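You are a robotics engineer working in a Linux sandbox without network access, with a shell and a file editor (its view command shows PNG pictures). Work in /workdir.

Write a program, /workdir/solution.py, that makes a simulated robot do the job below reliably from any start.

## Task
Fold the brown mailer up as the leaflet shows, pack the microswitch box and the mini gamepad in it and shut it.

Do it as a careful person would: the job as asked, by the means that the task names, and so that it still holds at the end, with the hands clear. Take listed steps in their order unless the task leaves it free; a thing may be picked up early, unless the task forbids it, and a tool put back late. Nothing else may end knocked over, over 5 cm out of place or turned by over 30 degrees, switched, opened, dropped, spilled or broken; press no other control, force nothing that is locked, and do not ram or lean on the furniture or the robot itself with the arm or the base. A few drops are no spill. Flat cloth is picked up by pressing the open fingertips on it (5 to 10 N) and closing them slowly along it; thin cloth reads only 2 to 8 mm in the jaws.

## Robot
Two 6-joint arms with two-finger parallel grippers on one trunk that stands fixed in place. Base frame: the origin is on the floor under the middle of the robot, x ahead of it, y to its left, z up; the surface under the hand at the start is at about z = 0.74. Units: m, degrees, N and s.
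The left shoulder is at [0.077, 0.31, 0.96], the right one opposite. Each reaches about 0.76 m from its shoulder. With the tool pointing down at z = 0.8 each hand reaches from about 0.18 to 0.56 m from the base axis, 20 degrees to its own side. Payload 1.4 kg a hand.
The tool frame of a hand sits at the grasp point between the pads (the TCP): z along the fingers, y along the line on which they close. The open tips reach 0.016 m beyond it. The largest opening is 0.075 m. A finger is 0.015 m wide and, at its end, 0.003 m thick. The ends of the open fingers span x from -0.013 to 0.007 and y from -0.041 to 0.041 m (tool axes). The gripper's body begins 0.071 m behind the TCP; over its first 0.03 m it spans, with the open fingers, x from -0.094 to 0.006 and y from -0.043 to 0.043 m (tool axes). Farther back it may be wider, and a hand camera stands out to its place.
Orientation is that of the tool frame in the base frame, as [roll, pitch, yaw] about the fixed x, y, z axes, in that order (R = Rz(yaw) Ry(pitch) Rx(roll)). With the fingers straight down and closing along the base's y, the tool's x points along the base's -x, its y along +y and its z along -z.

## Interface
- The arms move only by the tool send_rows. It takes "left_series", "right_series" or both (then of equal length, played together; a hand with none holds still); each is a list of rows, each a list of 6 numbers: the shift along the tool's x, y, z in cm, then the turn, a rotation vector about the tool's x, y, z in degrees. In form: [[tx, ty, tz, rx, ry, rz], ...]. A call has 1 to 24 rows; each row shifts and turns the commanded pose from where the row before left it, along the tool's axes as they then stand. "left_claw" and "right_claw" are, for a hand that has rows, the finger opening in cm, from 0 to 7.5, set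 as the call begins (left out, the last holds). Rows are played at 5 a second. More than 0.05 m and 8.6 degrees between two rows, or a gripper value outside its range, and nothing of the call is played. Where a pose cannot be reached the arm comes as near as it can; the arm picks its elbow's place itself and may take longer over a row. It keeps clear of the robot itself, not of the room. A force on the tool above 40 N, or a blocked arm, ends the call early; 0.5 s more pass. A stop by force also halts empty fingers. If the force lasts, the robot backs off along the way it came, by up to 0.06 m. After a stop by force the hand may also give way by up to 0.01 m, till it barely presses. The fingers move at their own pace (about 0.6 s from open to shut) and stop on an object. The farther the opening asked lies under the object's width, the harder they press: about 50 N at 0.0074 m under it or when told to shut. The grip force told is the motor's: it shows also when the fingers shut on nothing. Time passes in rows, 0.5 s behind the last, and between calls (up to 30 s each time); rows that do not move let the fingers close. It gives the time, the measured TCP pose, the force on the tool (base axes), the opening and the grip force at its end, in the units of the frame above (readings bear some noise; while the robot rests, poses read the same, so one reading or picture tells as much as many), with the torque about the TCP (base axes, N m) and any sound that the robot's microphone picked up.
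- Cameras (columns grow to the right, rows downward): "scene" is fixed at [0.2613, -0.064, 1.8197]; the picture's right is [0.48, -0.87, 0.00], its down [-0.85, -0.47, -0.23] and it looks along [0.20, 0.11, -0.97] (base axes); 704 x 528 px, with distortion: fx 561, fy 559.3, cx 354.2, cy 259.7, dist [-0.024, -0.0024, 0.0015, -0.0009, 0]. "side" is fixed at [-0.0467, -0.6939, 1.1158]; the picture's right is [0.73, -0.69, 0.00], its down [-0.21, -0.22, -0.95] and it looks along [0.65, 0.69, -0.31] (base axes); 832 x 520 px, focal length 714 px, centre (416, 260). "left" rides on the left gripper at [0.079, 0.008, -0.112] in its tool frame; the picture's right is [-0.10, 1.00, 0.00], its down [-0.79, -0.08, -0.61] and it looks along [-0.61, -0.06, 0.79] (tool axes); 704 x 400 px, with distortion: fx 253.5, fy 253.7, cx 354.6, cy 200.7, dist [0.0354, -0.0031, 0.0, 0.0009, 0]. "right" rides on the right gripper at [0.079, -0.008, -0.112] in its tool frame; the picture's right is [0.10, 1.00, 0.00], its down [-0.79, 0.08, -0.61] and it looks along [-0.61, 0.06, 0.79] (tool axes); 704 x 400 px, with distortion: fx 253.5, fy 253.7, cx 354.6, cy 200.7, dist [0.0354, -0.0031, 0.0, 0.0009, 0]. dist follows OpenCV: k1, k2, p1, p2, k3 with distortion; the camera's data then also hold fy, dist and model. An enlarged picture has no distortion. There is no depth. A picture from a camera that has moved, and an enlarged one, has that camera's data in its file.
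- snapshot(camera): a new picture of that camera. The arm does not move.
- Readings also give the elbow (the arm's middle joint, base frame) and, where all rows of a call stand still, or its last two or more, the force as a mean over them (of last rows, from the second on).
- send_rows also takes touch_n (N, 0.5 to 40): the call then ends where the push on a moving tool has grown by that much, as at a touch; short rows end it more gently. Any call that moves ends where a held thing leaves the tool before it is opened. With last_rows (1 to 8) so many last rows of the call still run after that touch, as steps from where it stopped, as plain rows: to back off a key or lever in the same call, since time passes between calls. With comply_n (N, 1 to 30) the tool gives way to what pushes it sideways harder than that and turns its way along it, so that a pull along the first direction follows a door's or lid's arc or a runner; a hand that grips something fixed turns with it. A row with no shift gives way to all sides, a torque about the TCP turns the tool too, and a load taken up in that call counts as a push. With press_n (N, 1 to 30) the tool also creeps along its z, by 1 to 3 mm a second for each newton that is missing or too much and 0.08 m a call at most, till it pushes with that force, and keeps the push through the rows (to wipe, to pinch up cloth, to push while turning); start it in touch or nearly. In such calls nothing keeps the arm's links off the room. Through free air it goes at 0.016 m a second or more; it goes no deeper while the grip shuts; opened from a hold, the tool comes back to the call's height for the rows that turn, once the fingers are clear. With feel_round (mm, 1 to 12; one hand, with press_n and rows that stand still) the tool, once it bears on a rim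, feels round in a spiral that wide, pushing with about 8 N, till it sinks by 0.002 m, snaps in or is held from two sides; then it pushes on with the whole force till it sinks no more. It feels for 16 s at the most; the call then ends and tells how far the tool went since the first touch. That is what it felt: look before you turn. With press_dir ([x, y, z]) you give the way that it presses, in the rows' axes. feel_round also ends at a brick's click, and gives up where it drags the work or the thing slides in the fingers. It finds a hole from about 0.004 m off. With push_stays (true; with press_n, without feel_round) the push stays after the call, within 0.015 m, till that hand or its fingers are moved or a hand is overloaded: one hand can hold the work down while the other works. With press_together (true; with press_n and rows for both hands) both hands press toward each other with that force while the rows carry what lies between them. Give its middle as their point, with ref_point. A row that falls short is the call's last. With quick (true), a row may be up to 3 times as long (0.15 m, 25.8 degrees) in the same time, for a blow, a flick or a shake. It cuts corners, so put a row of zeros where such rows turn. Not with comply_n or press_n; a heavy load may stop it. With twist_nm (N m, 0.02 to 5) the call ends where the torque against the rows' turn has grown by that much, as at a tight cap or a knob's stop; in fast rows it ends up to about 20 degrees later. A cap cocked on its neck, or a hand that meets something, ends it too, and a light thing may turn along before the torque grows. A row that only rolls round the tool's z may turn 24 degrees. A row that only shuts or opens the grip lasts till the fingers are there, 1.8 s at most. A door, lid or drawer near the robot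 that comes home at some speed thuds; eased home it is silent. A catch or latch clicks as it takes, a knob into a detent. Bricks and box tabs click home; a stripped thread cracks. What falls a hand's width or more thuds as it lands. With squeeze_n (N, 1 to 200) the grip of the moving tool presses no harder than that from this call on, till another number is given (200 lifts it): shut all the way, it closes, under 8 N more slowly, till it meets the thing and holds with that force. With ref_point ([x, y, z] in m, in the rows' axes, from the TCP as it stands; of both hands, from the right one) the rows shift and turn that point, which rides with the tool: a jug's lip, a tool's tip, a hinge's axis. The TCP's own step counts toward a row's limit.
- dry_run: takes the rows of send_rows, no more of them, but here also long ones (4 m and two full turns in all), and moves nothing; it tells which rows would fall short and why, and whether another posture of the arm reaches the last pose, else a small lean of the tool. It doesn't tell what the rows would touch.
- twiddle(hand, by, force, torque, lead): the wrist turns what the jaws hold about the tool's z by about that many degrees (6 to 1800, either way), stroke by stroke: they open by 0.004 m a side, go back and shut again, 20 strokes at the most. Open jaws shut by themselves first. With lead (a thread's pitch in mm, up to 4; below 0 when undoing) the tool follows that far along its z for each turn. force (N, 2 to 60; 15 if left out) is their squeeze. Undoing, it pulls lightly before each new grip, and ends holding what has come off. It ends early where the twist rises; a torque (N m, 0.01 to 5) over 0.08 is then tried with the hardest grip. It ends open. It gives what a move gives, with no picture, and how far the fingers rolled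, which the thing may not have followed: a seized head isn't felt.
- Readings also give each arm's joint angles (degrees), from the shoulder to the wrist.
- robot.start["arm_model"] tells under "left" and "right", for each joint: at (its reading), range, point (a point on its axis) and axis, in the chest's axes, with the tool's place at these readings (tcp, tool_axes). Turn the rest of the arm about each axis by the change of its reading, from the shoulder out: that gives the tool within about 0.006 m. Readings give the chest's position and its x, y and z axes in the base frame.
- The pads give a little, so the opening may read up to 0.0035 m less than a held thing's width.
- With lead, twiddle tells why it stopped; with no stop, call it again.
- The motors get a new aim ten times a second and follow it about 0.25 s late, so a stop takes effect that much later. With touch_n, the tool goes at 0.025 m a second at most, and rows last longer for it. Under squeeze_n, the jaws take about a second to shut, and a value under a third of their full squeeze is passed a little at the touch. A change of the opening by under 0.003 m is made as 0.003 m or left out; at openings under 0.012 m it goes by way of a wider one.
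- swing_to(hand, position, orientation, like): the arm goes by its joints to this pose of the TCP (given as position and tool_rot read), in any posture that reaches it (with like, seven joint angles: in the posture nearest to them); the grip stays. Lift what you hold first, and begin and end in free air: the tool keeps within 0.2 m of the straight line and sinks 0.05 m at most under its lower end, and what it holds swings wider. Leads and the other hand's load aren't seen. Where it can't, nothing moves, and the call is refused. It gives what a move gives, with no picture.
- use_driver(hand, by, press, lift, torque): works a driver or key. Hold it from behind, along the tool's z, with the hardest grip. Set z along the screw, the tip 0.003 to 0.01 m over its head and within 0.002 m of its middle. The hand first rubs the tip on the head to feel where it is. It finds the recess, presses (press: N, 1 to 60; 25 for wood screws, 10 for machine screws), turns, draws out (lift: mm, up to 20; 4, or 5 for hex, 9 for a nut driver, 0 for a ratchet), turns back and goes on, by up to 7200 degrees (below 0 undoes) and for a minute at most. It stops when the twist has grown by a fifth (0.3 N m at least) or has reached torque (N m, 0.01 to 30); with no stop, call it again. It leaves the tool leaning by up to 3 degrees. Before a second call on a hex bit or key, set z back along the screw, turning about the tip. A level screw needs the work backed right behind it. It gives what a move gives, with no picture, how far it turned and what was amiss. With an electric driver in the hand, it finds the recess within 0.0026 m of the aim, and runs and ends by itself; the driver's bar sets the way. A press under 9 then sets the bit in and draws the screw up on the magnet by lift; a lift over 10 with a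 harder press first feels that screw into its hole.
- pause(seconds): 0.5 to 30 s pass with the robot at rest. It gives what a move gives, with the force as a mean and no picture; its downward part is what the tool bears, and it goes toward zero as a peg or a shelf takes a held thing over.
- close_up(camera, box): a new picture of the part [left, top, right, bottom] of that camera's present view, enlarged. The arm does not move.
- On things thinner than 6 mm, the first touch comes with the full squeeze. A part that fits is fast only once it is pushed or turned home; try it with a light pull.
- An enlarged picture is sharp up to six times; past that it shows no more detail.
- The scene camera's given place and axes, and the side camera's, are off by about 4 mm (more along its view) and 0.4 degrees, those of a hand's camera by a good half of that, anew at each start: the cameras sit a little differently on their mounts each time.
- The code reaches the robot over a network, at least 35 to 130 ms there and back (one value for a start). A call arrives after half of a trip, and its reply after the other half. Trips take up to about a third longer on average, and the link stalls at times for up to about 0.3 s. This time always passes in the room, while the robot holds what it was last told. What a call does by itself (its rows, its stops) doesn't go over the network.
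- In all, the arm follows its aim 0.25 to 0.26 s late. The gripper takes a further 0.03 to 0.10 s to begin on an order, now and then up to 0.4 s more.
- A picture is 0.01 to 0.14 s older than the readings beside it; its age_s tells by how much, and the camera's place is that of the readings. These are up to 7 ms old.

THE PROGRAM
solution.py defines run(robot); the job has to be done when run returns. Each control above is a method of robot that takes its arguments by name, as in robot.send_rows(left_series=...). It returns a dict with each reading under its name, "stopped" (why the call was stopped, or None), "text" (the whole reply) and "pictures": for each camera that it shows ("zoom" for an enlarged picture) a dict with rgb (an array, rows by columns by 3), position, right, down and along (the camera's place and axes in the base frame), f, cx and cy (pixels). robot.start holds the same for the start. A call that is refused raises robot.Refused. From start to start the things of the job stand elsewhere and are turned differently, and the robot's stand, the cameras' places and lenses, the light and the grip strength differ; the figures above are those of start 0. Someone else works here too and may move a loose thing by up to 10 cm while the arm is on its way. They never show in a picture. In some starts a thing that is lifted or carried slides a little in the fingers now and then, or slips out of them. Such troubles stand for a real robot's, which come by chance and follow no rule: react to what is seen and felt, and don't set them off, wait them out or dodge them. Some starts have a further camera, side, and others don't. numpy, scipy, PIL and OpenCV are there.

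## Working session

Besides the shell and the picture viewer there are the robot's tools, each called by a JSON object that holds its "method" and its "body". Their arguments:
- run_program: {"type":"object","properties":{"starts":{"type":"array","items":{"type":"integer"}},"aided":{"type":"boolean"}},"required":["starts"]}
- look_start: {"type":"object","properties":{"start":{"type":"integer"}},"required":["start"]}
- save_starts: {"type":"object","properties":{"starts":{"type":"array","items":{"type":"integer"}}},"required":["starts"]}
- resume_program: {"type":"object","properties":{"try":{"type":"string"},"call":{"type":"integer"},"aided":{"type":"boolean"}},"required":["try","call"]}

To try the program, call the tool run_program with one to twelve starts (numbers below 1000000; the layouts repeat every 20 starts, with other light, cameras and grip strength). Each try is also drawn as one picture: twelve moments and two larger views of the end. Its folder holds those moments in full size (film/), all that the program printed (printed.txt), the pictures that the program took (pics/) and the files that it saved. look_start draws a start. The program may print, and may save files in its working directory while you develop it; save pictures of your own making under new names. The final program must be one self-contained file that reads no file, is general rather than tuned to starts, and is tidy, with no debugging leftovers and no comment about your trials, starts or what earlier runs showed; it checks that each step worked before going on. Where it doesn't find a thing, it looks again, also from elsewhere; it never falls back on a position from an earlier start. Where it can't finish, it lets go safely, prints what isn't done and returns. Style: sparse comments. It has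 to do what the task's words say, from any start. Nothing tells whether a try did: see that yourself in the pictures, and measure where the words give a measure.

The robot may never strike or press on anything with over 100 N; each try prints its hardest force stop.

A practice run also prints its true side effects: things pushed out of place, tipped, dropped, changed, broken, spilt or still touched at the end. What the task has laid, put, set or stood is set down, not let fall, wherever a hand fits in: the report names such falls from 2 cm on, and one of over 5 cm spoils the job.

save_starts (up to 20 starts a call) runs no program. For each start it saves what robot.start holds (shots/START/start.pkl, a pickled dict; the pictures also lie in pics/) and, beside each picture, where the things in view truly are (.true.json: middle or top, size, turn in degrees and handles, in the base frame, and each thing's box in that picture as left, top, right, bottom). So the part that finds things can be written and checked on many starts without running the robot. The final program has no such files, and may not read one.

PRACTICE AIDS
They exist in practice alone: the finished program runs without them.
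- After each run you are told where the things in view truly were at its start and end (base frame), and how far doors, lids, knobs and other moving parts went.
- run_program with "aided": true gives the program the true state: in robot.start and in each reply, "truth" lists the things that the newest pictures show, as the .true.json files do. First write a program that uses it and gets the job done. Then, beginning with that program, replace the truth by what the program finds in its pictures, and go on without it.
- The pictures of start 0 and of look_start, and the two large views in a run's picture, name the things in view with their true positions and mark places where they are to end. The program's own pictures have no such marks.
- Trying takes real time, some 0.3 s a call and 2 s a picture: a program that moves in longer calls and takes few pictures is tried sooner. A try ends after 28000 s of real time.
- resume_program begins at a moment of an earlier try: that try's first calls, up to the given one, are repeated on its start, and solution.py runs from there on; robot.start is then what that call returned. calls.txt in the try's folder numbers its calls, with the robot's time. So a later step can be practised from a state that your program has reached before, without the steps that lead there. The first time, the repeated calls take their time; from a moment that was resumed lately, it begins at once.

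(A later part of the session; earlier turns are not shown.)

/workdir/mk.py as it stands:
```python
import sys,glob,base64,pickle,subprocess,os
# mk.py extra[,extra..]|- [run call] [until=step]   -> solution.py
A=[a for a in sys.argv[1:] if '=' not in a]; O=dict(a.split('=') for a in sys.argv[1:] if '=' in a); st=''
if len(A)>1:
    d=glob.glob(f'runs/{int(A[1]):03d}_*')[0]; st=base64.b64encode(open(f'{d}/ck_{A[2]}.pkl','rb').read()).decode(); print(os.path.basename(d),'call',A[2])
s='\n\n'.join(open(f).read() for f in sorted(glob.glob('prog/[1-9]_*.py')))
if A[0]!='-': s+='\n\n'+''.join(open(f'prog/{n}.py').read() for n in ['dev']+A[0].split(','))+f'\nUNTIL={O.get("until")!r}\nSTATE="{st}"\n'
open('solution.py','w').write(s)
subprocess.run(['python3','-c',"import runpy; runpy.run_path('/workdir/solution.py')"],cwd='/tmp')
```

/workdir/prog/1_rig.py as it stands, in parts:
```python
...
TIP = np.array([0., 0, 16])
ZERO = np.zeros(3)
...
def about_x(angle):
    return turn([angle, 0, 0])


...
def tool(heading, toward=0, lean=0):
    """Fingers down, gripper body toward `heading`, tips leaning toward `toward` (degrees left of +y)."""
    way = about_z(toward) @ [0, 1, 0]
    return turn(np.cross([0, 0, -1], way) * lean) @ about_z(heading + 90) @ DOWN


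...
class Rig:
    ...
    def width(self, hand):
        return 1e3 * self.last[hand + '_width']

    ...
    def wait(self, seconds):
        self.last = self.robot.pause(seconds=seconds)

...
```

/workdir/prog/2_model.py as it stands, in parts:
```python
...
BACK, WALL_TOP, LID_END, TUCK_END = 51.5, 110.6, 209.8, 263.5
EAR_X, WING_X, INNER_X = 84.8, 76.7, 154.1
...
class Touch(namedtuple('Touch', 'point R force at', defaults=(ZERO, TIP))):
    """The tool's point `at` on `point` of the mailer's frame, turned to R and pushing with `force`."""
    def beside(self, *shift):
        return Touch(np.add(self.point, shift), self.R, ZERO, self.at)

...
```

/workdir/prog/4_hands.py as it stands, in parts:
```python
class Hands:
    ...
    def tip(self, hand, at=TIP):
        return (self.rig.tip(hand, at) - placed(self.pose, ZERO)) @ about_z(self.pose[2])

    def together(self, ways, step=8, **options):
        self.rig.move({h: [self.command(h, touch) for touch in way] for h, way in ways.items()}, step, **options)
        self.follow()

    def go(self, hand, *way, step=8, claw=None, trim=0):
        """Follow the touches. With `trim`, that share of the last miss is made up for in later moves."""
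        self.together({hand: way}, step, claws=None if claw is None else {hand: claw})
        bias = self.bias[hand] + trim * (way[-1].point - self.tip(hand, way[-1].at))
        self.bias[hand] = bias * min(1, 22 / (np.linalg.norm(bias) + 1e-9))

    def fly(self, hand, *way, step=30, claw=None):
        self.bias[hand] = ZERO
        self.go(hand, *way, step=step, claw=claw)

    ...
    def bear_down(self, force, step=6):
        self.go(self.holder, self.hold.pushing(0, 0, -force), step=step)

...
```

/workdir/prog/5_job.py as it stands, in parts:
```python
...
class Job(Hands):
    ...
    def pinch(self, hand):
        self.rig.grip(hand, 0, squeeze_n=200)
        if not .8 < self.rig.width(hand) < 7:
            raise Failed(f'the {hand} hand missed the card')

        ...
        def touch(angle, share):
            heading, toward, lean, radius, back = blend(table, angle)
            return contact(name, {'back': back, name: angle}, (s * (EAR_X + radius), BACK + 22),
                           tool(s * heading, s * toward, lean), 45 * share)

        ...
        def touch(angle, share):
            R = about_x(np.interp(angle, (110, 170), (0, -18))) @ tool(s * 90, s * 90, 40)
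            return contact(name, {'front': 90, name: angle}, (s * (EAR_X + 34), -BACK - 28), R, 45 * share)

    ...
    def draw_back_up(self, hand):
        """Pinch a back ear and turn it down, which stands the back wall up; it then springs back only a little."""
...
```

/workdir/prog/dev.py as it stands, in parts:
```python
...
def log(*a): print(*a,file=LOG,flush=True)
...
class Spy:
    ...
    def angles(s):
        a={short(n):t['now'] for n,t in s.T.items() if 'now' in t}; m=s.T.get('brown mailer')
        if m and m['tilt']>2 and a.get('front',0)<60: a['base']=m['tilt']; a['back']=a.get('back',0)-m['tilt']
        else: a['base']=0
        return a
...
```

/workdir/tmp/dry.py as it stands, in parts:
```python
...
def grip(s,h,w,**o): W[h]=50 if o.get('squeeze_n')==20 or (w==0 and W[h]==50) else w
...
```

```bash
cd /workdir; cat prog/5_job.py
```

```text
FRONT, REAR = np.array([0, -1, 0]), np.array([0, 1, 0])


def swing(x, R, at, angle, radius, inward=0, onward=0, z=0):
    """A touch on the base and front wall while they are tipped up about the back crease."""
    c, s = polar(angle)
    force = np.array([0, inward * c + onward * s, onward * c - inward * s])
    return Touch(np.array([x, BACK - radius * c, z + radius * s]), R, force, at)


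class Job(Hands):
    def survey(self):
        """Find the flat blank, and calibrate arms and cameras on its outline."""
        rig = self.rig
        self.station(HANDS)
        self.pose = self.find_blank()
        views = [rig.raw_picture('scene', placed(self.pose, (0, 70, 0)), 520)]
        x, y, _ = placed(self.pose, (0, 30, 0))
        for ahead, aside, z, heading, toward, lean in ((100, 230, 884, 30, 0, 0), (80, 190, 866, 10, 45, 30),
                                                       (160, 260, 847, 50, 90, 35), (220, 280, 885, 100, 90, 15),
                                                       (200, 180, 865, 130, 20, 20)):
            goals = {h: rig.arms[h].command(np.array([max(x, 340) / 2 + ahead, y - s * aside, z]),
                                            about_z(SQUARE) @ tool(s * heading, s * toward, lean))
                     for h, s in SIDE.items()}
            ways = {h: [goal] * 2 for h, goal in goals.items() if goal.margin > 2}
            if ways:
                rig.move(ways)
                views += [rig.raw_picture(h) for h in ways]
        self.pose = calibrate(rig, views, self.pose)
        self.station(HANDS)

    def drag(self, goal):
        """Slide the flat blank to `goal` under two pressing fingertips."""
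        rig, start = self.rig, self.pose
        ahead = np.clip(330 - min(start[0], goal[0]), -20, 85)
        across = about_z(wrap(goal[2] - start[2]) / 2)
        spots = {h: across @ [s * 85, 0, 4] + [0, ahead, 0] for h, s in SIDE.items()}

        def reach(hand, point, force=ZERO):
            return rig.arms[hand].command(point, about_z(SQUARE) @ tool(SIDE[hand] * 40, SIDE[hand] * 75, 22), force)

        rig.move({h: [reach(h, placed(start, spots[h] + [0, 0, z])) for z in (70, 12)] for h in HANDS},
                 claws=dict.fromkeys(HANDS, 0))
        rig.move({h: [reach(h, placed(start, spots[h]), (0, 0, -4))] for h in HANDS}, 4)
        spots = {h: self.tip(h) for h in HANDS}
        for share in (.5, 1, 1):
            ways = {}
            for h in HANDS:
                to = placed(start + share * (goal - start), spots[h])
                gap = (to - rig.tip(h)) * [1, 1, 0]
                ways[h] = [reach(h, to, 3 * gap / max(np.linalg.norm(gap), 8) - [0, 0, 4])]
            rig.move(ways, 8)
        for z, step in ((0, 6), (60, 30)):
            rig.move({h: [reach(h, rig.tip(h) + [0, 0, z])] for h in HANDS}, step)
        self.pose = goal
        self.rest(*HANDS)
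        self.look()

    def lift_edge(self, push):
        """Take the front edge up by the friction of one finger pad, which leaves the back crease a little bent."""
        R = tool(90, 0, 11)
        at = jaw(R, 30, FRONT)
        edge = Touch((36, -120, 0), R, ZERO, at)
        self.fly('right', edge.beside(0, -2, 40), edge.beside(0, 0, 10))
        self.go('right', edge.pushing(0, 0, -3), step=4)
        z = self.tip('right', at)[2]
        self.go('right', edge.beside(0, 12, z).pushing(0, 5, -2), step=4)
        radius = BACK - self.tip('right', at)[1]
        self.go('right', *[swing(36, R, at, a, radius, push, onward, z)
                           for a, onward in ((0, -1), (10, 1.5), (20, 2.2), (28, 2.2), (36, 2.2))])
        self.angles.update(base=32, front=6)
        self.look('base')
        lifted = self.angle('base') > 18
        if lifted:
            self.go('right', *[swing(36, R, at, a, radius, inward, onward, z)
                               for a, inward, onward in ((30, 5, 1), (20, 2, 0), (20, -3, 0))], step=15)
        self.angles.update(base=6 * lifted, front=0)
        return lifted

    def tip_base(self, push):
        """Pin the back wall, and tip the base up until it stays clear of the table."""
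        self.fly('right', Touch((36, -105, 70), tool(90, 0, 11)), claw=30)
        pin = self.press('left', (-18, 100), tool(-90, -85, 38), (1, -2, -15), 66)
        if self.angle('base') > 4 or self.lift_edge(push):
            R, start = tool(90, 55, 30), self.angle('base')
            at = jaw(R, 9, REAR, 0, 3)
            self.fly('right', swing(38, R, at, start + 16, 162).beside(0, -20, 0), claw=0)
            self.fly('right', swing(38, R, at, start, 162).beside(0, -10, 0), step=12)
            self.go('right', *[swing(38, R, at, a, 162, 4, min(2.2, (a - start) / 10))
                               for a in np.linspace(start, 75, 7)], step=12)
            self.go('right', *[swing(38, R, at, a, 162, 2, 1) for a in (65, 50, 40)],
                    swing(38, R, at, 35, 162).beside(0, -45, 0), step=15)
            self.angles['base'] = 29
        self.rest('right')
        self.go('left', pin.pushing(0, 0, -4), step=10)
        self.look('base')
        pin = Touch(self.tip('left'), pin.R)
        pull = min(0, self.crease_x - self.pose[0]) if self.angle('base') > 18 else 0
        if pull < -8:
            self.go('left', pin.beside(0, pull, 0).pushing(0, -3, -4))
            self.pose = self.pose + [pull, 0, 0]
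            pin = Touch(self.tip('left'), pin.R)
        self.fly('left', pin, pin.beside(0, 0, 70), pin.beside(-150, -40, 130), step=20)
        self.rest('left')
        self.look('base')

    def crease_back(self):
        """Pin the lid and lay the base right over, so that the back crease comes to rest near square."""
        R = tool(90, 60, 30)
        edge, face = jaw(R, 9, REAR, 0, 3), jaw(R, 4, REAR)
        self.fly('left', Touch((-150, 170, 130), tool(-90, -80, 38)))
        pin = self.press('left', (-40, 243), tool(-90, -80, 38), (0, -1, -12), 35)
        start = self.angle('base')
        self.fly('right', swing(45, R, edge, start, 162).beside(20, -20, 40), claw=0)
        self.go('right', swing(45, R, edge, start, 162).beside(0, -10, 0),
                *[swing(45, R, edge, a, 162, 3, a / 35) for a in (40, 50, 65, 80) if a > start], step=12)
        self.go('right', *[swing(45, R, face, a, r, 0, force) for a, r, force in
                           ((92, 146, 2.4), (105, 140, 2.4), (115, 122, 2.9), (124, 100, 3.5), (132, 88, 4))], step=12)
        self.go('right', *[swing(45, R, face, a, 88, -2, force) for a, force in ((138, 5), (143, 7))])
        self.rig.wait(8)
        clear = swing(45, R, face, 65, 150)
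        self.go('right', *[swing(45, R, face, a, r, 0, force) for a, r, force in
                           ((135, 88, 4), (122, 105, 2), (110, 130, 1), (95, 146, .5), (80, 146, 0))],
                clear, clear.beside(60, -25, 20), step=15)
        self.fly('left', pin, pin.beside(0, 0, 30), pin.beside(-150, -70, 150), pin.beside(-200, -220, 170), step=20)
        self.rest(*HANDS)
        self.angles.update(base=82, lid=11)
        self.look('base', 'lid')

    def stand_walls(self):
        """Pinch the front wall and bring the base down: the front wall folds up and the back wall rises."""
        start, R = self.angle('base'), tool(-90, -90, 36)

        def grasp(radius, angle, beyond=0):
            Q = about_x(90 - angle)
            return Touch(swing(-40, R, TIP, angle, radius, z=1.5).point + Q @ [0, 0, beyond], Q @ R)

        def lowered(angle):
            Q = about_x((90 - start) * angle / start)
            return Touch(grasp(103, angle).point + Q @ [0, 0, 24], Q @ R, np.array([0, 0, -6]))

        self.fly('left', grasp(205, start).beside(-110, -10, 0), grasp(205, start), grasp(175, start), claw=45)
        self.fly('left', grasp(127, start), step=20)
        self.pinch('left')
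        self.go('left', *[lowered(a) for a in np.linspace(start, 0, 9)[1:]], step=10)
        self.angles.update(base=0, front=89, back=start - 11)
        self.attach('left', R)
        self.bear_down(13)
        self.look('back', 'lid')

    def pinch(self, hand):
        self.rig.grip(hand, 0, squeeze_n=200)
        if not .8 < self.rig.width(hand) < 7:
            raise Failed(f'the {hand} hand missed the card')

    def slide(self, goal):
        """Slide the held mailer along the table."""
        start, touch = self.pose, self.hold.pushing(0, 0, -2)
        way = [self.command(self.holder, touch, start + u * (np.array(goal) - start)) for u in (0, .25, .5, .75, 1, 1)]
        self.rig.move({self.holder: way}, 15, 4)
        self.follow()

    def hold_front(self, hand):
        """Take the mailer by its front wall, then free the other hand."""
        s = SIDE[hand]
        touch = Touch((s * 40, -50, 34), tool(s * 90, s * 90, 36))
        self.fly(hand, touch.beside(s * 50, 0, 56), touch.beside(s * 20, 0, 36), touch, claw=35)
        self.pinch(hand)
        self.go(hand, Touch(self.tip(hand), touch.R).pushing(0, 0, -13), step=6)
        if self.holder:
            self.let_go()
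        self.attach(hand, touch.R)
        self.look()

    def fold_flap(self, hand, name, touch, top, approach, leave):
        """Push an ear or a wing round well past square, as the card springs about half way back."""
        s, start = SIDE[hand], self.angle(name)
        first = touch(start, 0)
        normal = fold({**self.angles, name: start})[name][0][:, 2]
        first = first.beside(*(-11 * normal))
        self.fly(hand, *[first.beside(s * x, y, z) for x, y, z in approach], first, claw=0)
        for angles in np.array_split(np.linspace(start, top, 9), 4):
            self.go(hand, *[touch(a, 1) for a in angles], trim=.3)
        self.fly(hand, *[touch(a, 0) for a in np.linspace(top - 20, .38 * top, 5)], step=15)
        self.fly(hand, *[touch(.38 * top, 0).beside(s * x, y, z) for x, y, z in leave])
        self.rest(hand)
        self.angles[name] = .54 * top
        self.look(name)

    def fold_back_ear(self, hand):
        s, name = SIDE[hand], f'{hand} back ear'
        table = ((0, -30, 60, 58, 40, self.angle('back')), (45, -30, 60, 58, 36, 86), (90, -15, 40, 52, 33, 86),
                 (125, 0, 15, 50, 33, 78), (160, 0, 0, 55, 33, 64), (180, 0, 0, 55, 33, 58))

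        def touch(angle, share):
            heading, toward, lean, radius, back = blend(table, angle)
            return contact(name, {'back': back, name: angle}, (s * (EAR_X + radius), BACK + 22),
                           tool(s * heading, s * toward, lean), 45 * share)

        self.fold_flap(hand, name, touch, 176, ((45, 0, 70), (35, 0, 5)), ((30, 0, 20), (60, -30, 70)))

    def fold_front_ear(self, hand):
        s, name = SIDE[hand], f'{hand} front ear'

        def touch(angle, share):
            R = about_x(np.interp(angle, (110, 170), (0, -18))) @ tool(s * 90, s * 90, 40)
            return contact(name, {'front': 90, name: angle}, (s * (EAR_X + 34), -BACK - 28), R, 45 * share)

        self.fold_flap(hand, name, touch, 172, ((20, 0, 70),), ((30, -10, 10), (80, 0, 40)))

    def draw_back_up(self, hand):
        """Pinch a back ear and turn it down, which stands the back wall up; it then springs back only a little."""
        s, name = SIDE[hand], f'{hand} back ear'
        ear = min(self.angle(name), 90)

        def touch(back):
            point = on(name, {'back': back, name: ear}, (s * (EAR_X + 24), BACK + 35))
            return Touch(point, about_x(back - 90) @ about_z(s * (90 - ear)) @ tool(0, 0, 45))

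        first = touch(self.angle('back'))
        self.fly(hand, first.beside(*(-85 * first.R[:, 2])), first.beside(*(-45 * first.R[:, 2])), claw=26)
        self.fly(hand, first, step=15)
        self.pinch(hand)
        self.go(hand, *[touch(a) for a in np.linspace(self.angle('back'), 101, 5)], step=6)
        self.rig.wait(10)
        self.rig.grip(hand, 18)

    def pinch_ears(self, hand):
        """Take both ears of one side in one grip, so that one hand keeps the front and back walls upright."""
        touch = Touch((SIDE[hand] * (EAR_X + 1), 5, 13), tool(0, 0, 36))
        self.draw_back_up(hand)
        self.go(self.holder, self.hold._replace(R=about_x(-3) @ self.hold.R).pushing(0, 2, -13))
        self.go(hand, touch.beside(0, 0, 12), touch, trim=.7)
        self.go(hand, touch)
        self.pinch(hand)
        self.go(hand, touch.pushing(0, 0, -14), step=6)
        self.let_go()
        self.attach(hand, touch.R)
        self.angles.update(front=88, back=88)
        self.look('front', 'back')

    def roll(self, hand):
        """Raise a side wall, roll it over the ears, squeeze it and push its tab home."""
        s, holder = SIDE[hand], self.holder
        outer, top, inner = (f'{hand} {name}' for name in ('outer', 'top', 'inner'))

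        def leaning(aside, ahead):
            return turn([0, s * aside, 0]) @ tool(0, 0, ahead)

        def touch(raised, rolled, reach, aside, ahead, width, force, y=-12):
            t = contact(inner, {outer: raised, top: rolled / 2, inner: rolled / 2}, (s * (INNER_X + reach), y),
                        leaning(aside, ahead), 1, width, np.array([-s, 0, 0]))
            return t.pushing(*force * unit(t.force))

        low = Touch((s * 235, -30, 8), leaning(48, 0))
        self.fly(hand, low.beside(0, 0, 52), low, claw=0)
        self.go(holder, self.hold.pushing(0, 0, -4), self.hold.beside(0, 0, 26), step=10)
        self.go(hand, low.beside(-s * 35, 0, -2))
        self.go(hand, *[touch(a, 0, 44, 48, 0, 0, 1.5, -30) for a in (8, 16)])
        self.go(holder, self.hold.pushing(0, 0, -4), self.hold.pushing(0, 0, -16), step=10)
        self.go(hand, *[touch(a, 0, 44, 48, a / 3, 0, 1.8, a / 4 - 30) for a in (25, 35, 45, 60)], step=10)
        self.go(hand, touch(68, 0, 28, 42, 24, 0, 2), touch(72, 0, 15, 35, 28, 0, 2), step=10)
        self.rig.grip(hand, 45)
        for stage in (((88, 8, 30, 33, 3), (90, 25, 34, 30, 4), (90, 45, 36, 25, 4)),
                      ((90, 70, 38, 22, 5), (90, 90, 38, 20, 5)), ((90, 105, 38, 15, 5), (90, 120, 38, 10, 5))):
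            self.go(hand, *[touch(*row[:4], 30, 45, row[4]) for row in stage])
        wall = Touch((s * 85, -12, 22), leaning(0, 30))
        self.go(hand, *[wall.beside(-s * 17, 0, z).pushing(0, 0, -2) for z in (13, 0)])
        self.go(hand, *[wall.beside(-s * 10, 0, 0)] * 2, claw=30)
        clicks = self.rig.clicks
        self.go(hand, *[wall] * 3, step=4, claw=8)
        for force in (15, 22, 28):
            if self.rig.clicks == clicks or force < 25:
                self.go(hand, wall.beside(0, 0, -3).pushing(0, 0, -force))
        self.go(hand, wall, step=12)
        self.go(hand, wall, wall, claw=30)
        self.fly(hand, wall.beside(0, -3, 58), wall.beside(s * 95, 2, 78), step=20)
        self.rest(hand)
        self.angles.update({outer: 90, top: 85, inner: 95, f'{hand} front ear': 90, f'{hand} back ear': 90})
        self.look(outer, 'back', 'lid')
        return self.rig.clicks > clicks

    def pick(self, thing, hand):
        rig, arm = self.rig, self.rig.arms[hand]
        x, y, yaw = self.find(thing)
        R = max((about_z(yaw + k) @ DOWN for k in (0, 180)), key=lambda R: arm.command(np.array([x, y, 840]), R).margin)

        def at(z):
            return arm.command(np.array([x, y, TABLE + z]), R)

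        rig.move({hand: [at(110), at(40)]}, claws={hand: 75})
        rig.move({hand: [at(4)] * 2}, 12)
        height = rig.tip(hand)[2] - TABLE
        rig.grip(hand, 0, squeeze_n=20)
        rig.grip(hand, 0)
        if abs(rig.width(hand) - thing.size[1]) > 5:
            raise Failed(f'the {thing.name} was missed')
        self.carrying = hand
        return at, height

    def put_aside(self, thing, hand, spot):
        rig = self.rig
        at, height = self.pick(thing, hand)
        rig.move({hand: [at(18)]}, 8)
        R = rig.pose(hand)[1]
        way = [rig.arms[hand].command(np.array([*spot, TABLE + z]), R) for z in (18, height - 1, 110)]
        rig.move({hand: way[:1]}, 20)
        rig.move({hand: way[1:2]}, 6)
        rig.grip(hand, 75, squeeze_n=200)
        self.carrying = None
        rig.move({hand: way[2:]})

    def pack(self, thing, hand, floor):
        """Turn the tray toward this hand, and set the thing down in its middle on what lies `floor` high."""
        rig, s = self.rig, SIDE[hand]
        if not self.holder:
            self.hold_front(hand)
        self.slide((self.tray_x, 0, SQUARE - s * 28))
        self.let_go()
        at, height = self.pick(thing, hand)
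        rig.move({hand: [at(max(z for z in (80, 100, 130, 160, 180) if at(z).margin > 2))]}, 20)
        self.look()
        spot = Touch((s * 4, 1, floor + height), tool(s * 90, 0, 4))
        over = Touch((s * 4, -1, 72), spot.R)
        self.fly(hand, over.beside(s * 220, -8, 108), over.beside(s * 120, -18, 103), over.beside(s * 30, -18, 38),
                 over.beside(0, -1, 8))
        self.go(hand, over, step=12, trim=.7)
        self.go(hand, spot.beside(0, 0, 14), step=10)
        self.go(hand, spot.beside(0, 0, 3), spot.pushing(0, 0, -2), step=5)
        self.go(hand, spot, spot, claw=thing.size[1] + 7)
        self.carrying = None
        self.go(hand, spot.beside(0, 0, 25), over.beside(0, -2, 13), step=12)
        self.fly(hand, over.beside(s * 40, -18, 28), over.beside(s * 130, -28, 28))
        rig.grip(hand, 35, squeeze_n=200)
        self.rest(hand)
        self.look()

    def fold_wing(self, hand):
        s, name = SIDE[hand], f'{hand} wing'
        table = ((0, -30, 60, 58), (45, -30, 60, 58), (90, -15, 40, 52), (125, 0, 20, 55), (160, 0, 20, 60))

        def touch(angle, share):
            heading, toward, lean = blend(table, angle)
            return contact(name, {'back': 90, name: angle}, (s * (WING_X + 36), 170),
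                           tool(s * heading, s * toward, lean), 55 * share)

        self.fold_flap(hand, name, touch, 178, ((70, -30, 20), (35, 2, 5)), ((30, 0, 10), (60, -50, 10)))

    def lower_lid(self):
        """Lead the lid down by its tuck until the wings are inside; it springs back to a slope."""
        start, R = self.angle('lid'), tool(90, 90, 25)

        def held(lid, force=0, spot=(25, 236)):
            return Touch(on('tuck', {'back': 90, 'lid': lid}, spot), about_x(lid) @ R).pushing(0, 0, -force)

        def under_jaw(lid, width):
            Q = about_x(48) @ R
            return Touch(on('tuck', {'back': 90, 'lid': lid}, (25, 236), 0), Q, np.array([0, 0, -2]), jaw(Q, width, REAR))

        first = held(start)
        self.fly('right', first.beside(120, -30, 10), first.beside(70, -5, 45), held(start, 0, (45, 280)), claw=36)
        self.fly('right', first, step=15)
        self.pinch('right')
        self.go('right', *[held(lid, 3) for lid in np.linspace(start, 48, 7)])
        for lid, width in ((50, 12), (54, 22), (60, 32)):
            self.go('right', *[under_jaw(lid, width)] * 2, step=12, claw=width)
        self.go('right', under_jaw(70, 32), under_jaw(82, 32))
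        self.go('right', under_jaw(66, 32), under_jaw(50, 32), step=12)
        clear = under_jaw(50, 32).beside(*(-48 * under_jaw(50, 32).R[:, 2]))
        self.fly('right', clear, clear.beside(80, 0, 10), step=15)
        self.rest('right')
        self.angles['lid'] = 50
        self.look('lid')

    def backstop(self, force=0):
        touch = contact('back', {'back': 90}, (0, BACK + 40), about_x(14) @ tool(-90, -90, 42))
        return touch._replace(point=touch.point * [0, 1, 1]).pushing(0, -force, -.7 * force)

    def against_backstop(self, touch, rows, step=8):
        """The right hand works on the tuck; each row ends with the force with which the left holds against it."""
        self.together({'right': [touch(*row[:-1]) for row in rows], 'left': [self.backstop(row[-1]) for row in rows]}, step)

    def set_backstop(self):
        stop = self.backstop()
        self.fly('left', stop.beside(-120, 0, 90), stop.beside(0, 12, 45), stop.beside(0, 10, 0), claw=0)
        self.go('left', stop, step=5)

    def clear_backstop(self):
        stop = self.backstop()
        self.fly('left', stop, stop.beside(0, 10, 0), stop.beside(-40, 10, 40), stop.beside(-140, 0, 90), step=20)
        self.rest('left')

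    @staticmethod
    def tuck_face(lid, tuck, moment=0, reach=42):
        R = about_x(np.interp(lid + tuck, (90, 170), (20, 35))) @ tool(90, 90, 38)
        return contact('tuck', {'back': 90, 'lid': lid, 'tuck': tuck}, (-3, LID_END + reach), R, moment)

    @staticmethod
    def tuck_edge(lid, tuck, lean=0, force=0):
        point, R = on('tuck', {'back': 90, 'lid': lid, 'tuck': tuck}, (0, TUCK_END)), about_x(lean) @ tool(90, 90, 38)
        return Touch(point, R, force * unit([0, BACK, 62] - point), jaw(R, 12.5, REAR, -9, -6))

    def bend_tuck(self):
        """Start the tuck's crease over the edge of the front wall."""
        first = self.tuck_face(self.angle('lid') - 4, self.angle('tuck'))
        self.set_backstop()
        self.fly('right', first.beside(60, -20, 30), first.beside(0, 0, 8), claw=0)
        self.against_backstop(self.tuck_face, ((60, 0, 30, 0), (75, 0, 50, 0), (87, 3, 60, 0)), 12)
        self.against_backstop(self.tuck_face, ((86, 20, 250, 1), (86, 40, 300, 3), (86, 50, 300, 4)))
        self.against_backstop(self.tuck_face, ((80, 35, 0, 1), (65, 28, 0, 0), (52, 24, 0, 0)), 12)
        self.fly('right', self.tuck_face(52, 24).beside(0, -30, 8))
        self.rest('right')
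        self.clear_backstop()
        self.angles.update(lid=54, tuck=23)
        self.look('lid', 'tuck')

    def crease_tuck(self):
        """Push the tuck's free edge toward the lid's hinge, which folds it without shutting the lid."""
        lid, tuck = self.angle('lid'), self.angle('tuck')
        first = self.tuck_edge(lid, tuck)
        self.set_backstop()
        self.fly('right', first.beside(60, -25, 20), first.beside(0, -15, 0), claw=0)
        rows = [(lid, tuck + 4, -3, 2, 1.5)] + [row for row in (
            (52, 35, -3, 8, 5.5), (50, 48, -3, 10, 7), (48, 62, 0, 8, 5.5), (46, 80, 0, 7, 5),
            (44, 100, 5, 6, 4), (42, 120, 10, 6, 4)) if row[1] > tuck + 6]
        self.against_backstop(self.tuck_edge, rows)
        self.against_backstop(self.tuck_edge, ((46, 95, 5, 2, 1.5), (50, 62, 5, 0, 0)))
        self.fly('right', self.tuck_edge(50, 62, 5).beside(0, -14, 0), self.tuck_edge(50, 62, 5).beside(60, -25, 20))
        self.rest('right')
        self.clear_backstop()
        self.angles.update(lid=49, tuck=56)
        self.look('lid', 'tuck')

    def shut(self):
        """Lead the tuck in behind the front wall and press the lid home."""
        lid, tuck = self.angle('lid'), self.angle('tuck')
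        first = self.tuck_face(lid, tuck, 0, 38)
        self.set_backstop()
        self.fly('right', first.beside(60, -25, 20), first.beside(0, -20, 6), claw=0)
        self.fly('right', first.beside(0, -6, 3), step=15)
        self.against_backstop(self.tuck_face, ((52, 70, 60, 0), (52, 85, 120, 2), (52, 100, 180, 3), (52, 118, 240, 4)))
        self.against_backstop(self.tuck_face, ((58, 117, 200, 4), (64, 114, 150, 3)))
        last = self.tuck_face(64, 114)
        self.together({'right': [last.beside(0, -15, 8), last.beside(10, -15, 60)], 'left': [self.backstop()]}, 15)

        def on_lid(lid, force=0):
            touch = contact('lid', {'back': 90, 'lid': lid}, (15, 195), about_x(20) @ tool(90, 90, 38))
            return Touch(touch.point, touch.R).pushing(0, 0, -force)

        self.fly('right', on_lid(58).beside(0, 0, 8))
        self.go('right', on_lid(66, 3), on_lid(74, 3), on_lid(82, 3), on_lid(90, 6), on_lid(90, 12), step=6)
        self.rig.wait(3)
        self.fly('right', on_lid(90), on_lid(90).beside(20, 0, 60), on_lid(90).beside(140, 0, 90), step=15)
        self.rest('right')
        self.clear_backstop()
        self.angles.update(lid=90, tuck=90)
        self.look('lid', 'tuck')
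```

```bash
cd /workdir; cat prog/dev.py prog/aided.py prog/x.py; cat show.sh; cat dev/h4.py; cat tmp/looks.py; ls runs | tail -30
```

```text
import pickle,base64,traceback,sys
np.set_printoptions(precision=1, suppress=True, linewidth=200)
LOG=open('log.txt','w')
def log(*a): print(*a,file=LOG,flush=True)
def short(n):
    n=n[13:].replace('lid wing','wing').replace('wall top','top').replace(' wall','').replace(' flap','')
    return n
def abbr(n): return ''.join(w[0] for w in n.split()).upper() if ' ' in n else n
class Spy:
    def __init__(s,robot,n): s.r=robot; s.start=robot.start; s.n=n; s.Refused=robot.Refused; s.T={}; s.said={}; s.note(robot.start)
    def note(s,r):
        s.fresh={t['name']:t for t in r.get('truth',[])}; s.T.update(s.fresh)
        x=[l for l in r['text'].split('\n') if not l.startswith(('t:','left_','right_','chest','left joints allow','right joints allow','stops so far'))]
        if not r.get('pictures') and x: log('   >>',' / '.join(x)[:300])
    def __getattr__(s,k):
        def call(**a):
            r=getattr(s.r,k)(**a); s.n+=1; s.note(r); return r
        return call
    def angles(s):
        a={short(n):t['now'] for n,t in s.T.items() if 'now' in t}; m=s.T.get('brown mailer')
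        if m and m['tilt']>2 and a.get('front',0)<60: a['base']=m['tilt']; a['back']=a.get('back',0)-m['tilt']
        else: a['base']=0
        return a
    def pose(s):
        m=s.T['brown mailer']; yaw=m['yaw']; c=1e3*np.array(m['centre'][:2])
        if m['tilt']>2:
            b=s.T['brown mailer back wall']; yaw=bearing(b['axis']) if 'brown mailer back wall' in s.fresh else yaw
            return np.array([*(c-polar(yaw+90)*51.5*(1-np.cos(np.radians(m['tilt'])))),yaw])
        P=[(t['pivot'],PANELS[short(n)].pivot) for n,t in s.fresh.items() if 'now' in t and PANELS[short(n)].parent in('base',None)]
        if len(P)>=3:
            a=np.array([complex(*p[0][:2]) for p in P]); b=np.array([complex(*p[1][:2]) for p in P]); y=np.degrees(np.angle(np.sum((a-a.mean())*np.conj(b-b.mean()))))
            yaw=np.clip(y,yaw-.5,yaw+.5)
        return np.array([*c,yaw])
    def show(s,full=False):
        if 'brown mailer' not in s.T: return ''
        a={k:round(v) for k,v in s.angles().items()}; d={k:v for k,v in a.items() if abs(v-s.said.get(k,0))>=2 or full and v}; s.said.update(d); p=s.pose()
        t=' |%.0f %.0f %.0f'%tuple(p) if full or np.abs(p-s.said.get('p',0)).max()>2.5 else ''
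        if t: s.said['p']=p
        return ' '.join('%s=%d'%(abbr(k),v) for k,v in sorted(d.items()))+t
def save(job,tag):
    rig=job.rig
    st=dict(T=rig.robot.T,n=rig.robot.n,aim={h:tuple(a) for h,a in rig.aim.items()},err={h:rig.arms[h].error for h in HANDS},scene_error=rig.scene_error,scene=dict(rig.scene.__dict__,rgb=0,brown=0,light=0),
            job={k:(tuple(v) if isinstance(v,Touch) else v) for k,v in job.__dict__.items() if k!='rig'})
    pickle.dump(st,open(f'ck_{rig.robot.n}.pkl','wb')); log('==',rig.robot.n,tag,'t%.0f'%rig.last['t'],rig.robot.show())
def begin(robot):
    st=pickle.loads(base64.b64decode(STATE)) if STATE else None
    spy=Spy(robot,st['n'] if st else 0)
    if st: spy.start=dict(spy.start,pictures={'scene':dict(rgb=np.zeros((4,4,3),'u1'),position=ZERO,right=ZERO,down=ZERO,along=ZERO,f=1,cx=0,cy=0)})
    job=Job(spy); rig=job.rig
    if st:
        spy.T={**st['T'],**spy.T}; rig.aim={h:Command(*a) for h,a in st['aim'].items()}; rig.scene_error=st['scene_error']; job.__dict__.update(st['job']); rig.scene.__dict__.update(st['scene'])
        if job.hold: job.hold=Touch(*job.hold)
        for h in HANDS: rig.arms[h].error=st['err'][h]
    return job
_together=Hands.together
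def together(self,ways,*a,**k):
    _together(self,ways,*a,**k); f=sys._getframe(1)
    while f.f_code.co_name in('go','fly','against_backstop','bear_down'): f=f.f_back
    out=[]
    for h,w in ways.items():
        e=w[-1].point-self.tip(h,w[-1].at)
        out.append('%s(%d %d %d)e(%d %d %d)F(%d %d %d)w%.0f'%(h[0],*np.round(w[-1].point),*np.round(e),*np.round(-about_z(self.pose[2]).T@self.rig.last[h+'_ft_force']),self.rig.width(h)))
    log(' ',f.f_code.co_name,*out,self.rig.robot.show())
Hands.together=together
def record(job,cams,tag,**more):
    spy=job.rig.robot; D=[dict(c.__dict__,brown=0,light=0,rgb=cv2.imencode('.jpg',c.rgb,[1,97])[1]) for c in cams]
    pickle.dump(dict(cams=D,tag=tag,prior=(job.pose,dict(job.angles)),true=(spy.pose() if spy.T else None,spy.angles()),T=spy.T,shift=getattr(job,'shift',0),holder=job.holder,**more),open(f'look_{spy.n:03d}.pkl','wb'))
def see(job,cam='side',p=(0,0,60),size=400):
    c=job.side; u=c.project(placed(job.pose,p)); h=np.array([1.6,1])*size*c.focal[0]/c.depth(placed(job.pose,p))/3.2
    job.rig.robot.close_up(camera='side',box=[int(v) for v in (*np.maximum(u-h,0),*np.minimum(u+h,c.size))])
Thing=namedtuple('Thing','name size')
SWITCH,PAD=Thing('microswitch box',(84,52,17)),Thing('mini gamepad',(110,48,17))
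def look(self,*hinges):
    spy=self.rig.robot; cams=[self.rig.picture('scene',placed(self.pose,(0,40,40)),560)]+[self.rig.picture(h) for h in HANDS]
    record(self,cams,sys._getframe(1).f_code.co_name,hinges=hinges)
    self.pose=spy.pose()+self.shift; self.angles.update({h:spy.angles().get(h,0) for h in hinges})
    if self.holder: self.attach(self.holder,self.hold.R)
Hands.look=look
Job.find_blank=lambda s:(record(s,[s.rig.picture('scene')],'blank'),s.rig.robot.pose())[1]
def find(self,thing):
    record(self,[self.rig.picture('scene')],'find',thing=thing.name); t=self.rig.robot.T[thing.name]
    return (*(1e3*np.array(t['centre'][:2])+self.shift[:2]),t['yaw'])
Job.find=find
def steps(job):
    def survey(): job.survey(); job.shift=job.pose-job.rig.robot.pose(); log('shift',job.shift)
    def place():
        spy=job.rig.robot; edge=1e3*spy.T['mailer leaflet']['centre'][0]-592 if 'mailer leaflet' in spy.T else 250; log('edge',edge)
        job.crease_x=max(345,edge+65); job.tray_x=400; goal=np.array([max(335,edge+137),0,-90.])
        for thing,h in ((SWITCH,'right'),(PAD,'left')):
            x,y,_=job.find(thing)
            if abs(y)<310: job.put_aside(thing,h,(min(x,430),np.sign(y)*340)); job.station([h])
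        for _ in range(3):
            if np.all(abs(job.pose-goal)<(8,15,4)): break
            job.drag(goal)
    def t1():
        for push in (7,9,6):
            job.tip_base(push)
            if job.angle('base')>18: return
        raise Failed('t1')
    def shift(): job.slide((420,0,-90)); job.bear_down(13); job.look('back','lid')
    def check(ok):
        if not ok: raise Failed('no click')
    def swing_back(): job.hold_front('left'); job.slide((400,0,-90)); job.bear_down(10); job.look()
    return [('survey',survey),('place',place),('t1',t1),('t2',job.crease_back),('t3',job.stand_walls),('shift',shift),
      ('RBE',lambda:job.fold_back_ear('right')),('RFE',lambda:job.fold_front_ear('right')),('ears',lambda:job.pinch_ears('right')),
      ('LBE',lambda:job.fold_back_ear('left')),('LFE',lambda:job.fold_front_ear('left')),('rollL',lambda:check(job.roll('left'))),('frontL',lambda:job.hold_front('left')),('rollR',lambda:check(job.roll('right'))),
      ('packR',lambda:job.pack(SWITCH,'right',3)),('packL',lambda:job.pack(PAD,'left',20)),('square',swing_back),
      ('RW',lambda:job.fold_wing('right')),('frontR',lambda:job.hold_front('right')),('LW',lambda:job.fold_wing('left')),('free',lambda:(job.let_go(),job.look('lid'))),
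      ('lid',job.lower_lid),('bend',job.bend_tuck),('crease',job.crease_tuck),('shut',job.shut)]
def run(robot):
    job=begin(robot)
    if not STATE and 'side' in robot.start['pictures']: job.side=dict(Camera('side',robot.start['pictures']['side']).__dict__,rgb=0,brown=0,light=0)
    S=steps(job)
    try:
        for k in range(getattr(job,'k',0),len(S)):
            S[k][1](); job.k=k+1; save(job,S[k][0])
            if S[k][0]==UNTIL: break
    except Exception: log('ERR',repr(sys.exc_info()[1]),[(f.name,f.lineno) for f in traceback.extract_tb(sys.exc_info()[2])][1:])
    log('end',job.rig.robot.show(True))
def steps(job):
    self=job
    def A(): a=job.rig.robot.angles(); log('   hinge',a['back']+a['base'],a['back'],a['lid'],a['right back ear'],a['right outer'])
    def c():
        R = tool(90, 60, 30)
        edge, face = jaw(R, 9, REAR, 0, 3), jaw(R, 4, REAR)
        self.fly('left', Touch((-150, 170, 130), tool(-90, -80, 38)))
        job.pin = tuple(self.press('left', (-40, 243), tool(-90, -80, 38), (0, -1, -12), 35))
        start = self.angle('base')
        self.fly('right', swing(45, R, edge, start, 162).beside(20, -20, 40), claw=0)
        self.go('right', swing(45, R, edge, start, 162).beside(0, -10, 0),
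                *[swing(45, R, edge, a, 162, 3, a / 35) for a in (40, 50, 65, 80) if a > start], step=12)
        self.go('right', *[swing(45, R, face, a, r, 0, force) for a, r, force in
                           ((92, 146, 2.4), (105, 140, 2.4), (115, 122, 2.9), (124, 100, 3.5))], step=12); A()
    def d():
        R = tool(90, 60, 30); face=jaw(R, 4, REAR); R2=tool(90,20,22)
        self.go('right',swing(45,R,face,130,80,0,4),swing(45,R2,TIP,135,66,0,5)); A()
        for a,f in ((139,10),(143,15),(146,20),(150,25),(152,30)):
            self.go('right',*[swing(45,R2,TIP,a,66,.15*f,f)]*2); A()
        job.rig.robot.snapshot(camera='side')
        self.rig.wait(8); A()
        clear = swing(45, R, face, 65, 150)
        self.go('right',swing(45,R2,TIP,140,66,0,10),*[swing(45, R, face, a, r, 0, force) for a, r, force in
                           ((135, 80, 4), (122, 105, 2), (110, 130, 1), (95, 146, .5), (80, 146, 0))],
                clear, clear.beside(60, -25, 20), step=15); A()
    return [(0,0)]*3+[('c',c),('d',d)]
# show.sh [-v] [n]: logs of the last n runs
v=0; [ "$1" = -v ] && { v=1; shift; }
for d in $(ls -d runs/* | tail -${1:-1}); do echo "## $d"; if [ $v = 1 ]; then cut -c1-150 $d/log.txt; else grep -E '^[^ ]|>>' $d/log.txt | cut -c1-260 | sed -E 's/^== //' | tr '\n' ';'; echo; fi; done
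def ear_pinch(job,hand,lean=32,y=13):
    rig=job.rig; s=SIDE[hand]; T=Tracer(job,hand); R=tool(0,0,lean); P=lambda z,f=0,dy=0:(np.array([s*84.8,y+dy,z]),R,np.array([0,0,-f]),TP)
    T.free([P(90,0,-30),P(50,0,-15),P(19)],'over',claw=45); T.go(P(19),'fix')
    rig.grip(hand,0,squeeze_n=8); rig.grip(hand,0); rep(job,hand,'light %.0f'%rig.last[hand+'_finger_force'])
    for z,f in ((15,10),(11,16)): T.go(P(z,f,-3),'drag',6,gain=0)
    rig.grip(hand,0,squeeze_n=200); rig.grip(hand,0); rep(job,hand,'firm %.0f'%rig.last[hand+'_finger_force'])
    see(job,'side',(0,0,60),.4)
    oh,op,oR=job.spot; rig.move({oh:job.aim(oh,op,oR)},step=12); rig.grip(oh,30); rig.move({oh:[job.aim(oh,op+d,oR) for d in ([s*-20,0,45],[s*-120,-20,70])]},step=20)
    job.held=None; job.locate(); rep(job,hand,'alone'); job.spot=hand,job.tip(hand),R; attach(job,hand)
    see(job,'side',(0,0,60),.4); save(job,'pinch')
def script(job): ear_pinch(job,'right')
# looks.py run call[,call] [cams] -> tmp/a.png
import sys,pickle,glob,cv2,numpy as np
d=glob.glob(f'/workdir/runs/{int(sys.argv[1]):03d}_*')[0]; rows=[]
for n in sys.argv[2].split(','):
    f=sorted(f for f in glob.glob(d+'/look_*.pkl') if int(f[-7:-4])<=int(n))[-1]; L=pickle.load(open(f,'rb')); r=[]
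    for c in L['cams']:
        im=cv2.imdecode(c['rgb'],1)[...,::-1]; r.append(cv2.resize(im,(int(im.shape[1]*340/im.shape[0]),340),interpolation=cv2.INTER_AREA))
    rows.append(np.hstack(r))
w=max(r.shape[1] for r in rows); cv2.imwrite('/workdir/tmp/a.png',np.vstack([np.pad(r,((0,0),(0,w-r.shape[1]),(0,0))) for r in rows]))
041_start7
042_start7
043_start7
044_start7
045_start7
046_start7
047_start7
048_start7
049_start7
050_start7
051_start7
052_start7
053_start7
054_start7
055_start7
056_start7
057_start7
058_start7
059_start7
060_start7
061_start7
062_start7
063_start7
064_start7
065_start7
066_start7
067_start7
068_start7
069_start7
070_start7
```

```bash
cd /workdir
cat > prog/x.py <<'E'
def steps(job):
    self=job
    def A(t): a=job.rig.robot.angles(); log('   **',t,'front %.1f back %.1f ears %.0f %.0f'%(a['front'],a['back'],a['right front ear'],a['right back ear']),'tip',self.tip('right'),'w%.1f'%self.rig.width('right'))
    def tilted(touch,hinge,angle,*force):
        Q=about_x(angle); c=np.array([0,hinge,1.5])
        return Touch(c+Q@(touch.point-c),Q@touch.R,np.array(force or ZERO,float))
    def tr(yf,share,extra,push=14):
        hand='right'; seat=Touch(np.array([EAR_X+1,yf,6.2]),tool(0,0,32))
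        self.rig.wait(.5); back=job.rig.robot.angles()['back']; drop=89-back+extra
        self.go(self.holder,tilted(self.hold,-BACK,drop*share,0,0,-10),step=6)
        first=tilted(seat,BACK,-drop)
        self.go(hand,first.beside(0,0,10),first,trim=.7); self.go(hand,first,trim=.5); self.go(hand,first)
        A('before %s %s %s'%(yf,share,extra)); self.pinch(hand); A('pinched')
        U=np.linspace(1,0,5)[1:]
        self.together({hand:[tilted(seat,BACK,-drop*u,0,0,-push*min(1,1.5-u)) for u in (*U,0)],self.holder:[tilted(self.hold,-BACK,drop*share*u,0,0,-10) for u in (*U,0)]},6)
        A('down')
        self.go('left',self.hold); self.rig.grip('left',14); self.rig.wait(3); A('alone'); self.pinch('left'); self.bear_down(10)
        self.go(hand,seat); self.rig.grip(hand,18); self.fly(hand,seat.beside(0,0,16),step=10)
    def a(): self.draw_back_up('right'); A('drawn')
    def b():
        for p in ((1,1,1),(4,1,1),(1,.5,1),(-2,1,1),(1,1.4,3)): tr(*p)
    return [(0,0)]*8+[('a',a),('b',b)]
E
python3 mk.py aided,x 66 113
```

```text
066_start7 call 113
```

{"method": "resume_program", "body": {"try": "066_start7", "call": 113, "aided": true}}

```text
start 7: the program ran to its end; ended at 455 s after 81 calls; force stops 0; side effects: mailer front is still touched; picture: runs/071_start7/film.png
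truly, at the start (base frame, m): brown mailer middle [0.412, -0.028, 0.741], turned -83.0 degrees; microswitch box middle [0.514, -0.332, 0.748], turned -22.0 degrees; brown mailer inside top [0.416, -0.027, 0.743], turned -83.0 degrees; mini gamepad middle [0.439, 0.347, 0.748], turned -146.0 degrees; brown mailer right front ear middle [0.347, -0.145, 0.741], turned to -0.0 degrees (shut 90.0, open 0.0); brown mailer front wall middle [0.332, -0.038, 0.741], turned to 0.0 degrees (shut 90.0, open 0.0); brown mailer right outer wall middle [0.428, -0.145, 0.741], turned to -0.0 degrees (shut 90.0, open 0.0); brown mailer right wall top middle [0.432, -0.177, 0.741], turned to -0.0 degrees (shut 90.0, open 0.0); brown mailer right inner wall middle [0.436, -0.209, 0.741], turned to -0.0 degrees (shut 90.0, open 0.0); brown mailer left front ear middle [0.32, 0.069, 0.741], turned to -0.0 degrees (shut 90.0, open 0.0); brown mailer right back ear middle [0.505, -0.124, 0.741], turned to 0.0 degrees (shut 90.0, open 0.0); brown mailer back wall middle [0.493, -0.017, 0.741], turned to -0.0 degrees (shut 90.0, open 0.0); brown mailer left outer wall middle [0.397, 0.089, 0.741], turned to -0.0 degrees (shut 90.0, open 0.0); brown mailer left wall top middle [0.393, 0.122, 0.741], turned to -0.0 degrees (shut 90.0, open 0.0); brown mailer left back ear middle [0.477, 0.089, 0.741], turned to 0.0 degrees (shut 90.0, open 0.0); brown mailer right lid wing middle [0.584, -0.105, 0.741], turned to 0.0 degrees (shut 90.0, open 0.0)
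truly, at the end (base frame, m): brown mailer middle [0.429, -0.01, 0.742], turned -95.0 degrees; microswitch box middle [0.514, -0.332, 0.748], turned -22.0 degrees; brown mailer inside top [0.433, -0.011, 0.744], turned -95.0 degrees; mini gamepad middle [0.439, 0.347, 0.748], turned -146.0 degrees; brown mailer right front ear middle [0.393, -0.093, 0.77], turned to 88.8 degrees (shut 90.0, open 0.0); brown mailer front wall middle [0.377, -0.006, 0.772], turned to 89.0 degrees (shut 90.0, open 0.0); brown mailer right outer wall middle [0.42, -0.128, 0.742], turned to 1.0 degrees (shut 90.0, open 0.0); brown mailer right back ear middle [0.457, -0.1, 0.773], turned to 85.3 degrees (shut 90.0, open 0.0); brown mailer left front ear middle [0.386, 0.101, 0.772], turned to 0.0 degrees (shut 90.0, open 0.0); brown mailer right wall top middle [0.417, -0.161, 0.742], turned to -0.0 degrees (shut 90.0, open 0.0); brown mailer right inner wall middle [0.414, -0.193, 0.742], turned to -0.0 degrees (shut 90.0, open 0.0); brown mailer left outer wall middle [0.439, 0.107, 0.744], turned to 0.4 degrees (shut 90.0, open 0.0); brown mailer right lid wing middle [0.493, -0.116, 0.849], turned to 0.1 degrees (shut 90.0, open 0.0); brown mailer back wall middle [0.486, -0.015, 0.772], turned to 79.3 degrees (shut 90.0, open 0.0); brown mailer left wall top middle [0.442, 0.14, 0.745], turned to 0.0 degrees (shut 90.0, open 0.0); brown mailer left back ear middle [0.495, 0.092, 0.771], turned to 0.1 degrees (shut 90.0, open 0.0)
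truly, parts that move: brown mailer right front ear turns from 90 (shut) to 0 (open) degrees: -0 at the start, -0 to 90.7 on the way, 88.8 at the end; brown mailer front wall turns from 90 (shut) to 0 (open) degrees: 0 at the start, 0 to 89.8 on the way, 89 at the end; brown mailer right outer wall turns from 90 (shut) to 0 (open) degrees: -0 at the start, -0 to 2.2 on the way, 1 at the end; brown mailer right wall top turns from 90 (shut) to 0 (open) degrees: -0 at the start, -0 to -0 on the way, -0 at the end; brown mailer right inner wall turns from 90 (shut) to 0 (open) degrees: -0 at the start, -0 to -0 on the way, -0 at the end; brown mailer left front ear turns from 90 (shut) to 0 (open) degrees: -0 at the start, -0 to -0 on the way, 0 at the end; brown mailer right back ear turns from 90 (shut) to 0 (open) degrees: 0 at the start, 0 to 90.4 on the way, 85.3 at the end; brown mailer back wall turns from 90 (shut) to 0 (open) degrees: -0 at the start, -0 to 89.6 on the way, 79.3 at the end
```

```bash
cd /workdir; grep -E '\*\*|ERR|==|>>' runs/071*/log.txt | cut -c1-170
```

```text
   ** drawn front 89.3 back 81.4 ears 85 89 tip [83.2 19.6 37.4] w17.9
== 119 a t319 back=81 RFE=85
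   ** before 1 1 1 front 81.5 back 81.4 ears 85 89 tip [86.7  1.6 13.3] w17.9
   ** pinched front 81.5 back 81.4 ears 90 89 tip [86.   1.9 13.3] w2.0
   ** down front 88.2 back 83.8 ears 89 89 tip [81.6  1.3  9.6] w2.0
   ** alone front 88.5 back 83.9 ears 89 89 tip [84.5 -0.7  9.3] w2.0
   ** before 4 1 1 front 81.6 back 81.4 ears 89 89 tip [85.   5.4 13.9] w17.9
   ** pinched front 81.6 back 81.4 ears 90 90 tip [84.1  5.4 13.3] w2.0
   ** down front 87.3 back 84.3 ears 82 82 tip [86.6  5.1 10.8] w2.3
   ** alone front 87.4 back 84.3 ears 83 82 tip [88.3  3.5 10.5] w2.3
   ** before 1 0.5 1 front 85.9 back 81.4 ears 83 83 tip [86.   1.4 13. ] w18.3
   ** pinched front 85.9 back 81.2 ears 87 87 tip [84.8  1.4 13.1] w2.0
   ** down front 89.2 back 82.4 ears 89 89 tip [78.3  0.7 12. ] w2.3
   ** alone front 89.3 back 82.4 ears 89 89 tip [80.1  1.8 11.8] w2.0
   ** before -2 1 1 front 82.1 back 81.4 ears 89 85 tip [84.4 -1.2 15.4] w17.9
   ** pinched front 82.0 back 81.4 ears 89 85 tip [82.7 -1.  14.5] w2.0
   ** down front 88.1 back 81.3 ears 89 85 tip [77.1 -1.5 10.9] w2.0
   ** alone front 88.6 back 81.3 ears 90 85 tip [78.7 -1.9 10.7] w2.0
   ** before 1 1.4 3 front 74.5 back 80.6 ears 89 85 tip [85.   1.8 16.4] w17.9
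   ** pinched front 74.3 back 80.1 ears 88 85 tip [81.2  2.4 16.1] w2.0
   ** down front 87.4 back 80.1 ears 88 85 tip [74.8  0.5  7.2] w2.0
   ** alone front 88.1 back 79.5 ears 90 85 tip [76.9 -1.   7.5] w2.0
== 194 b t454 
```

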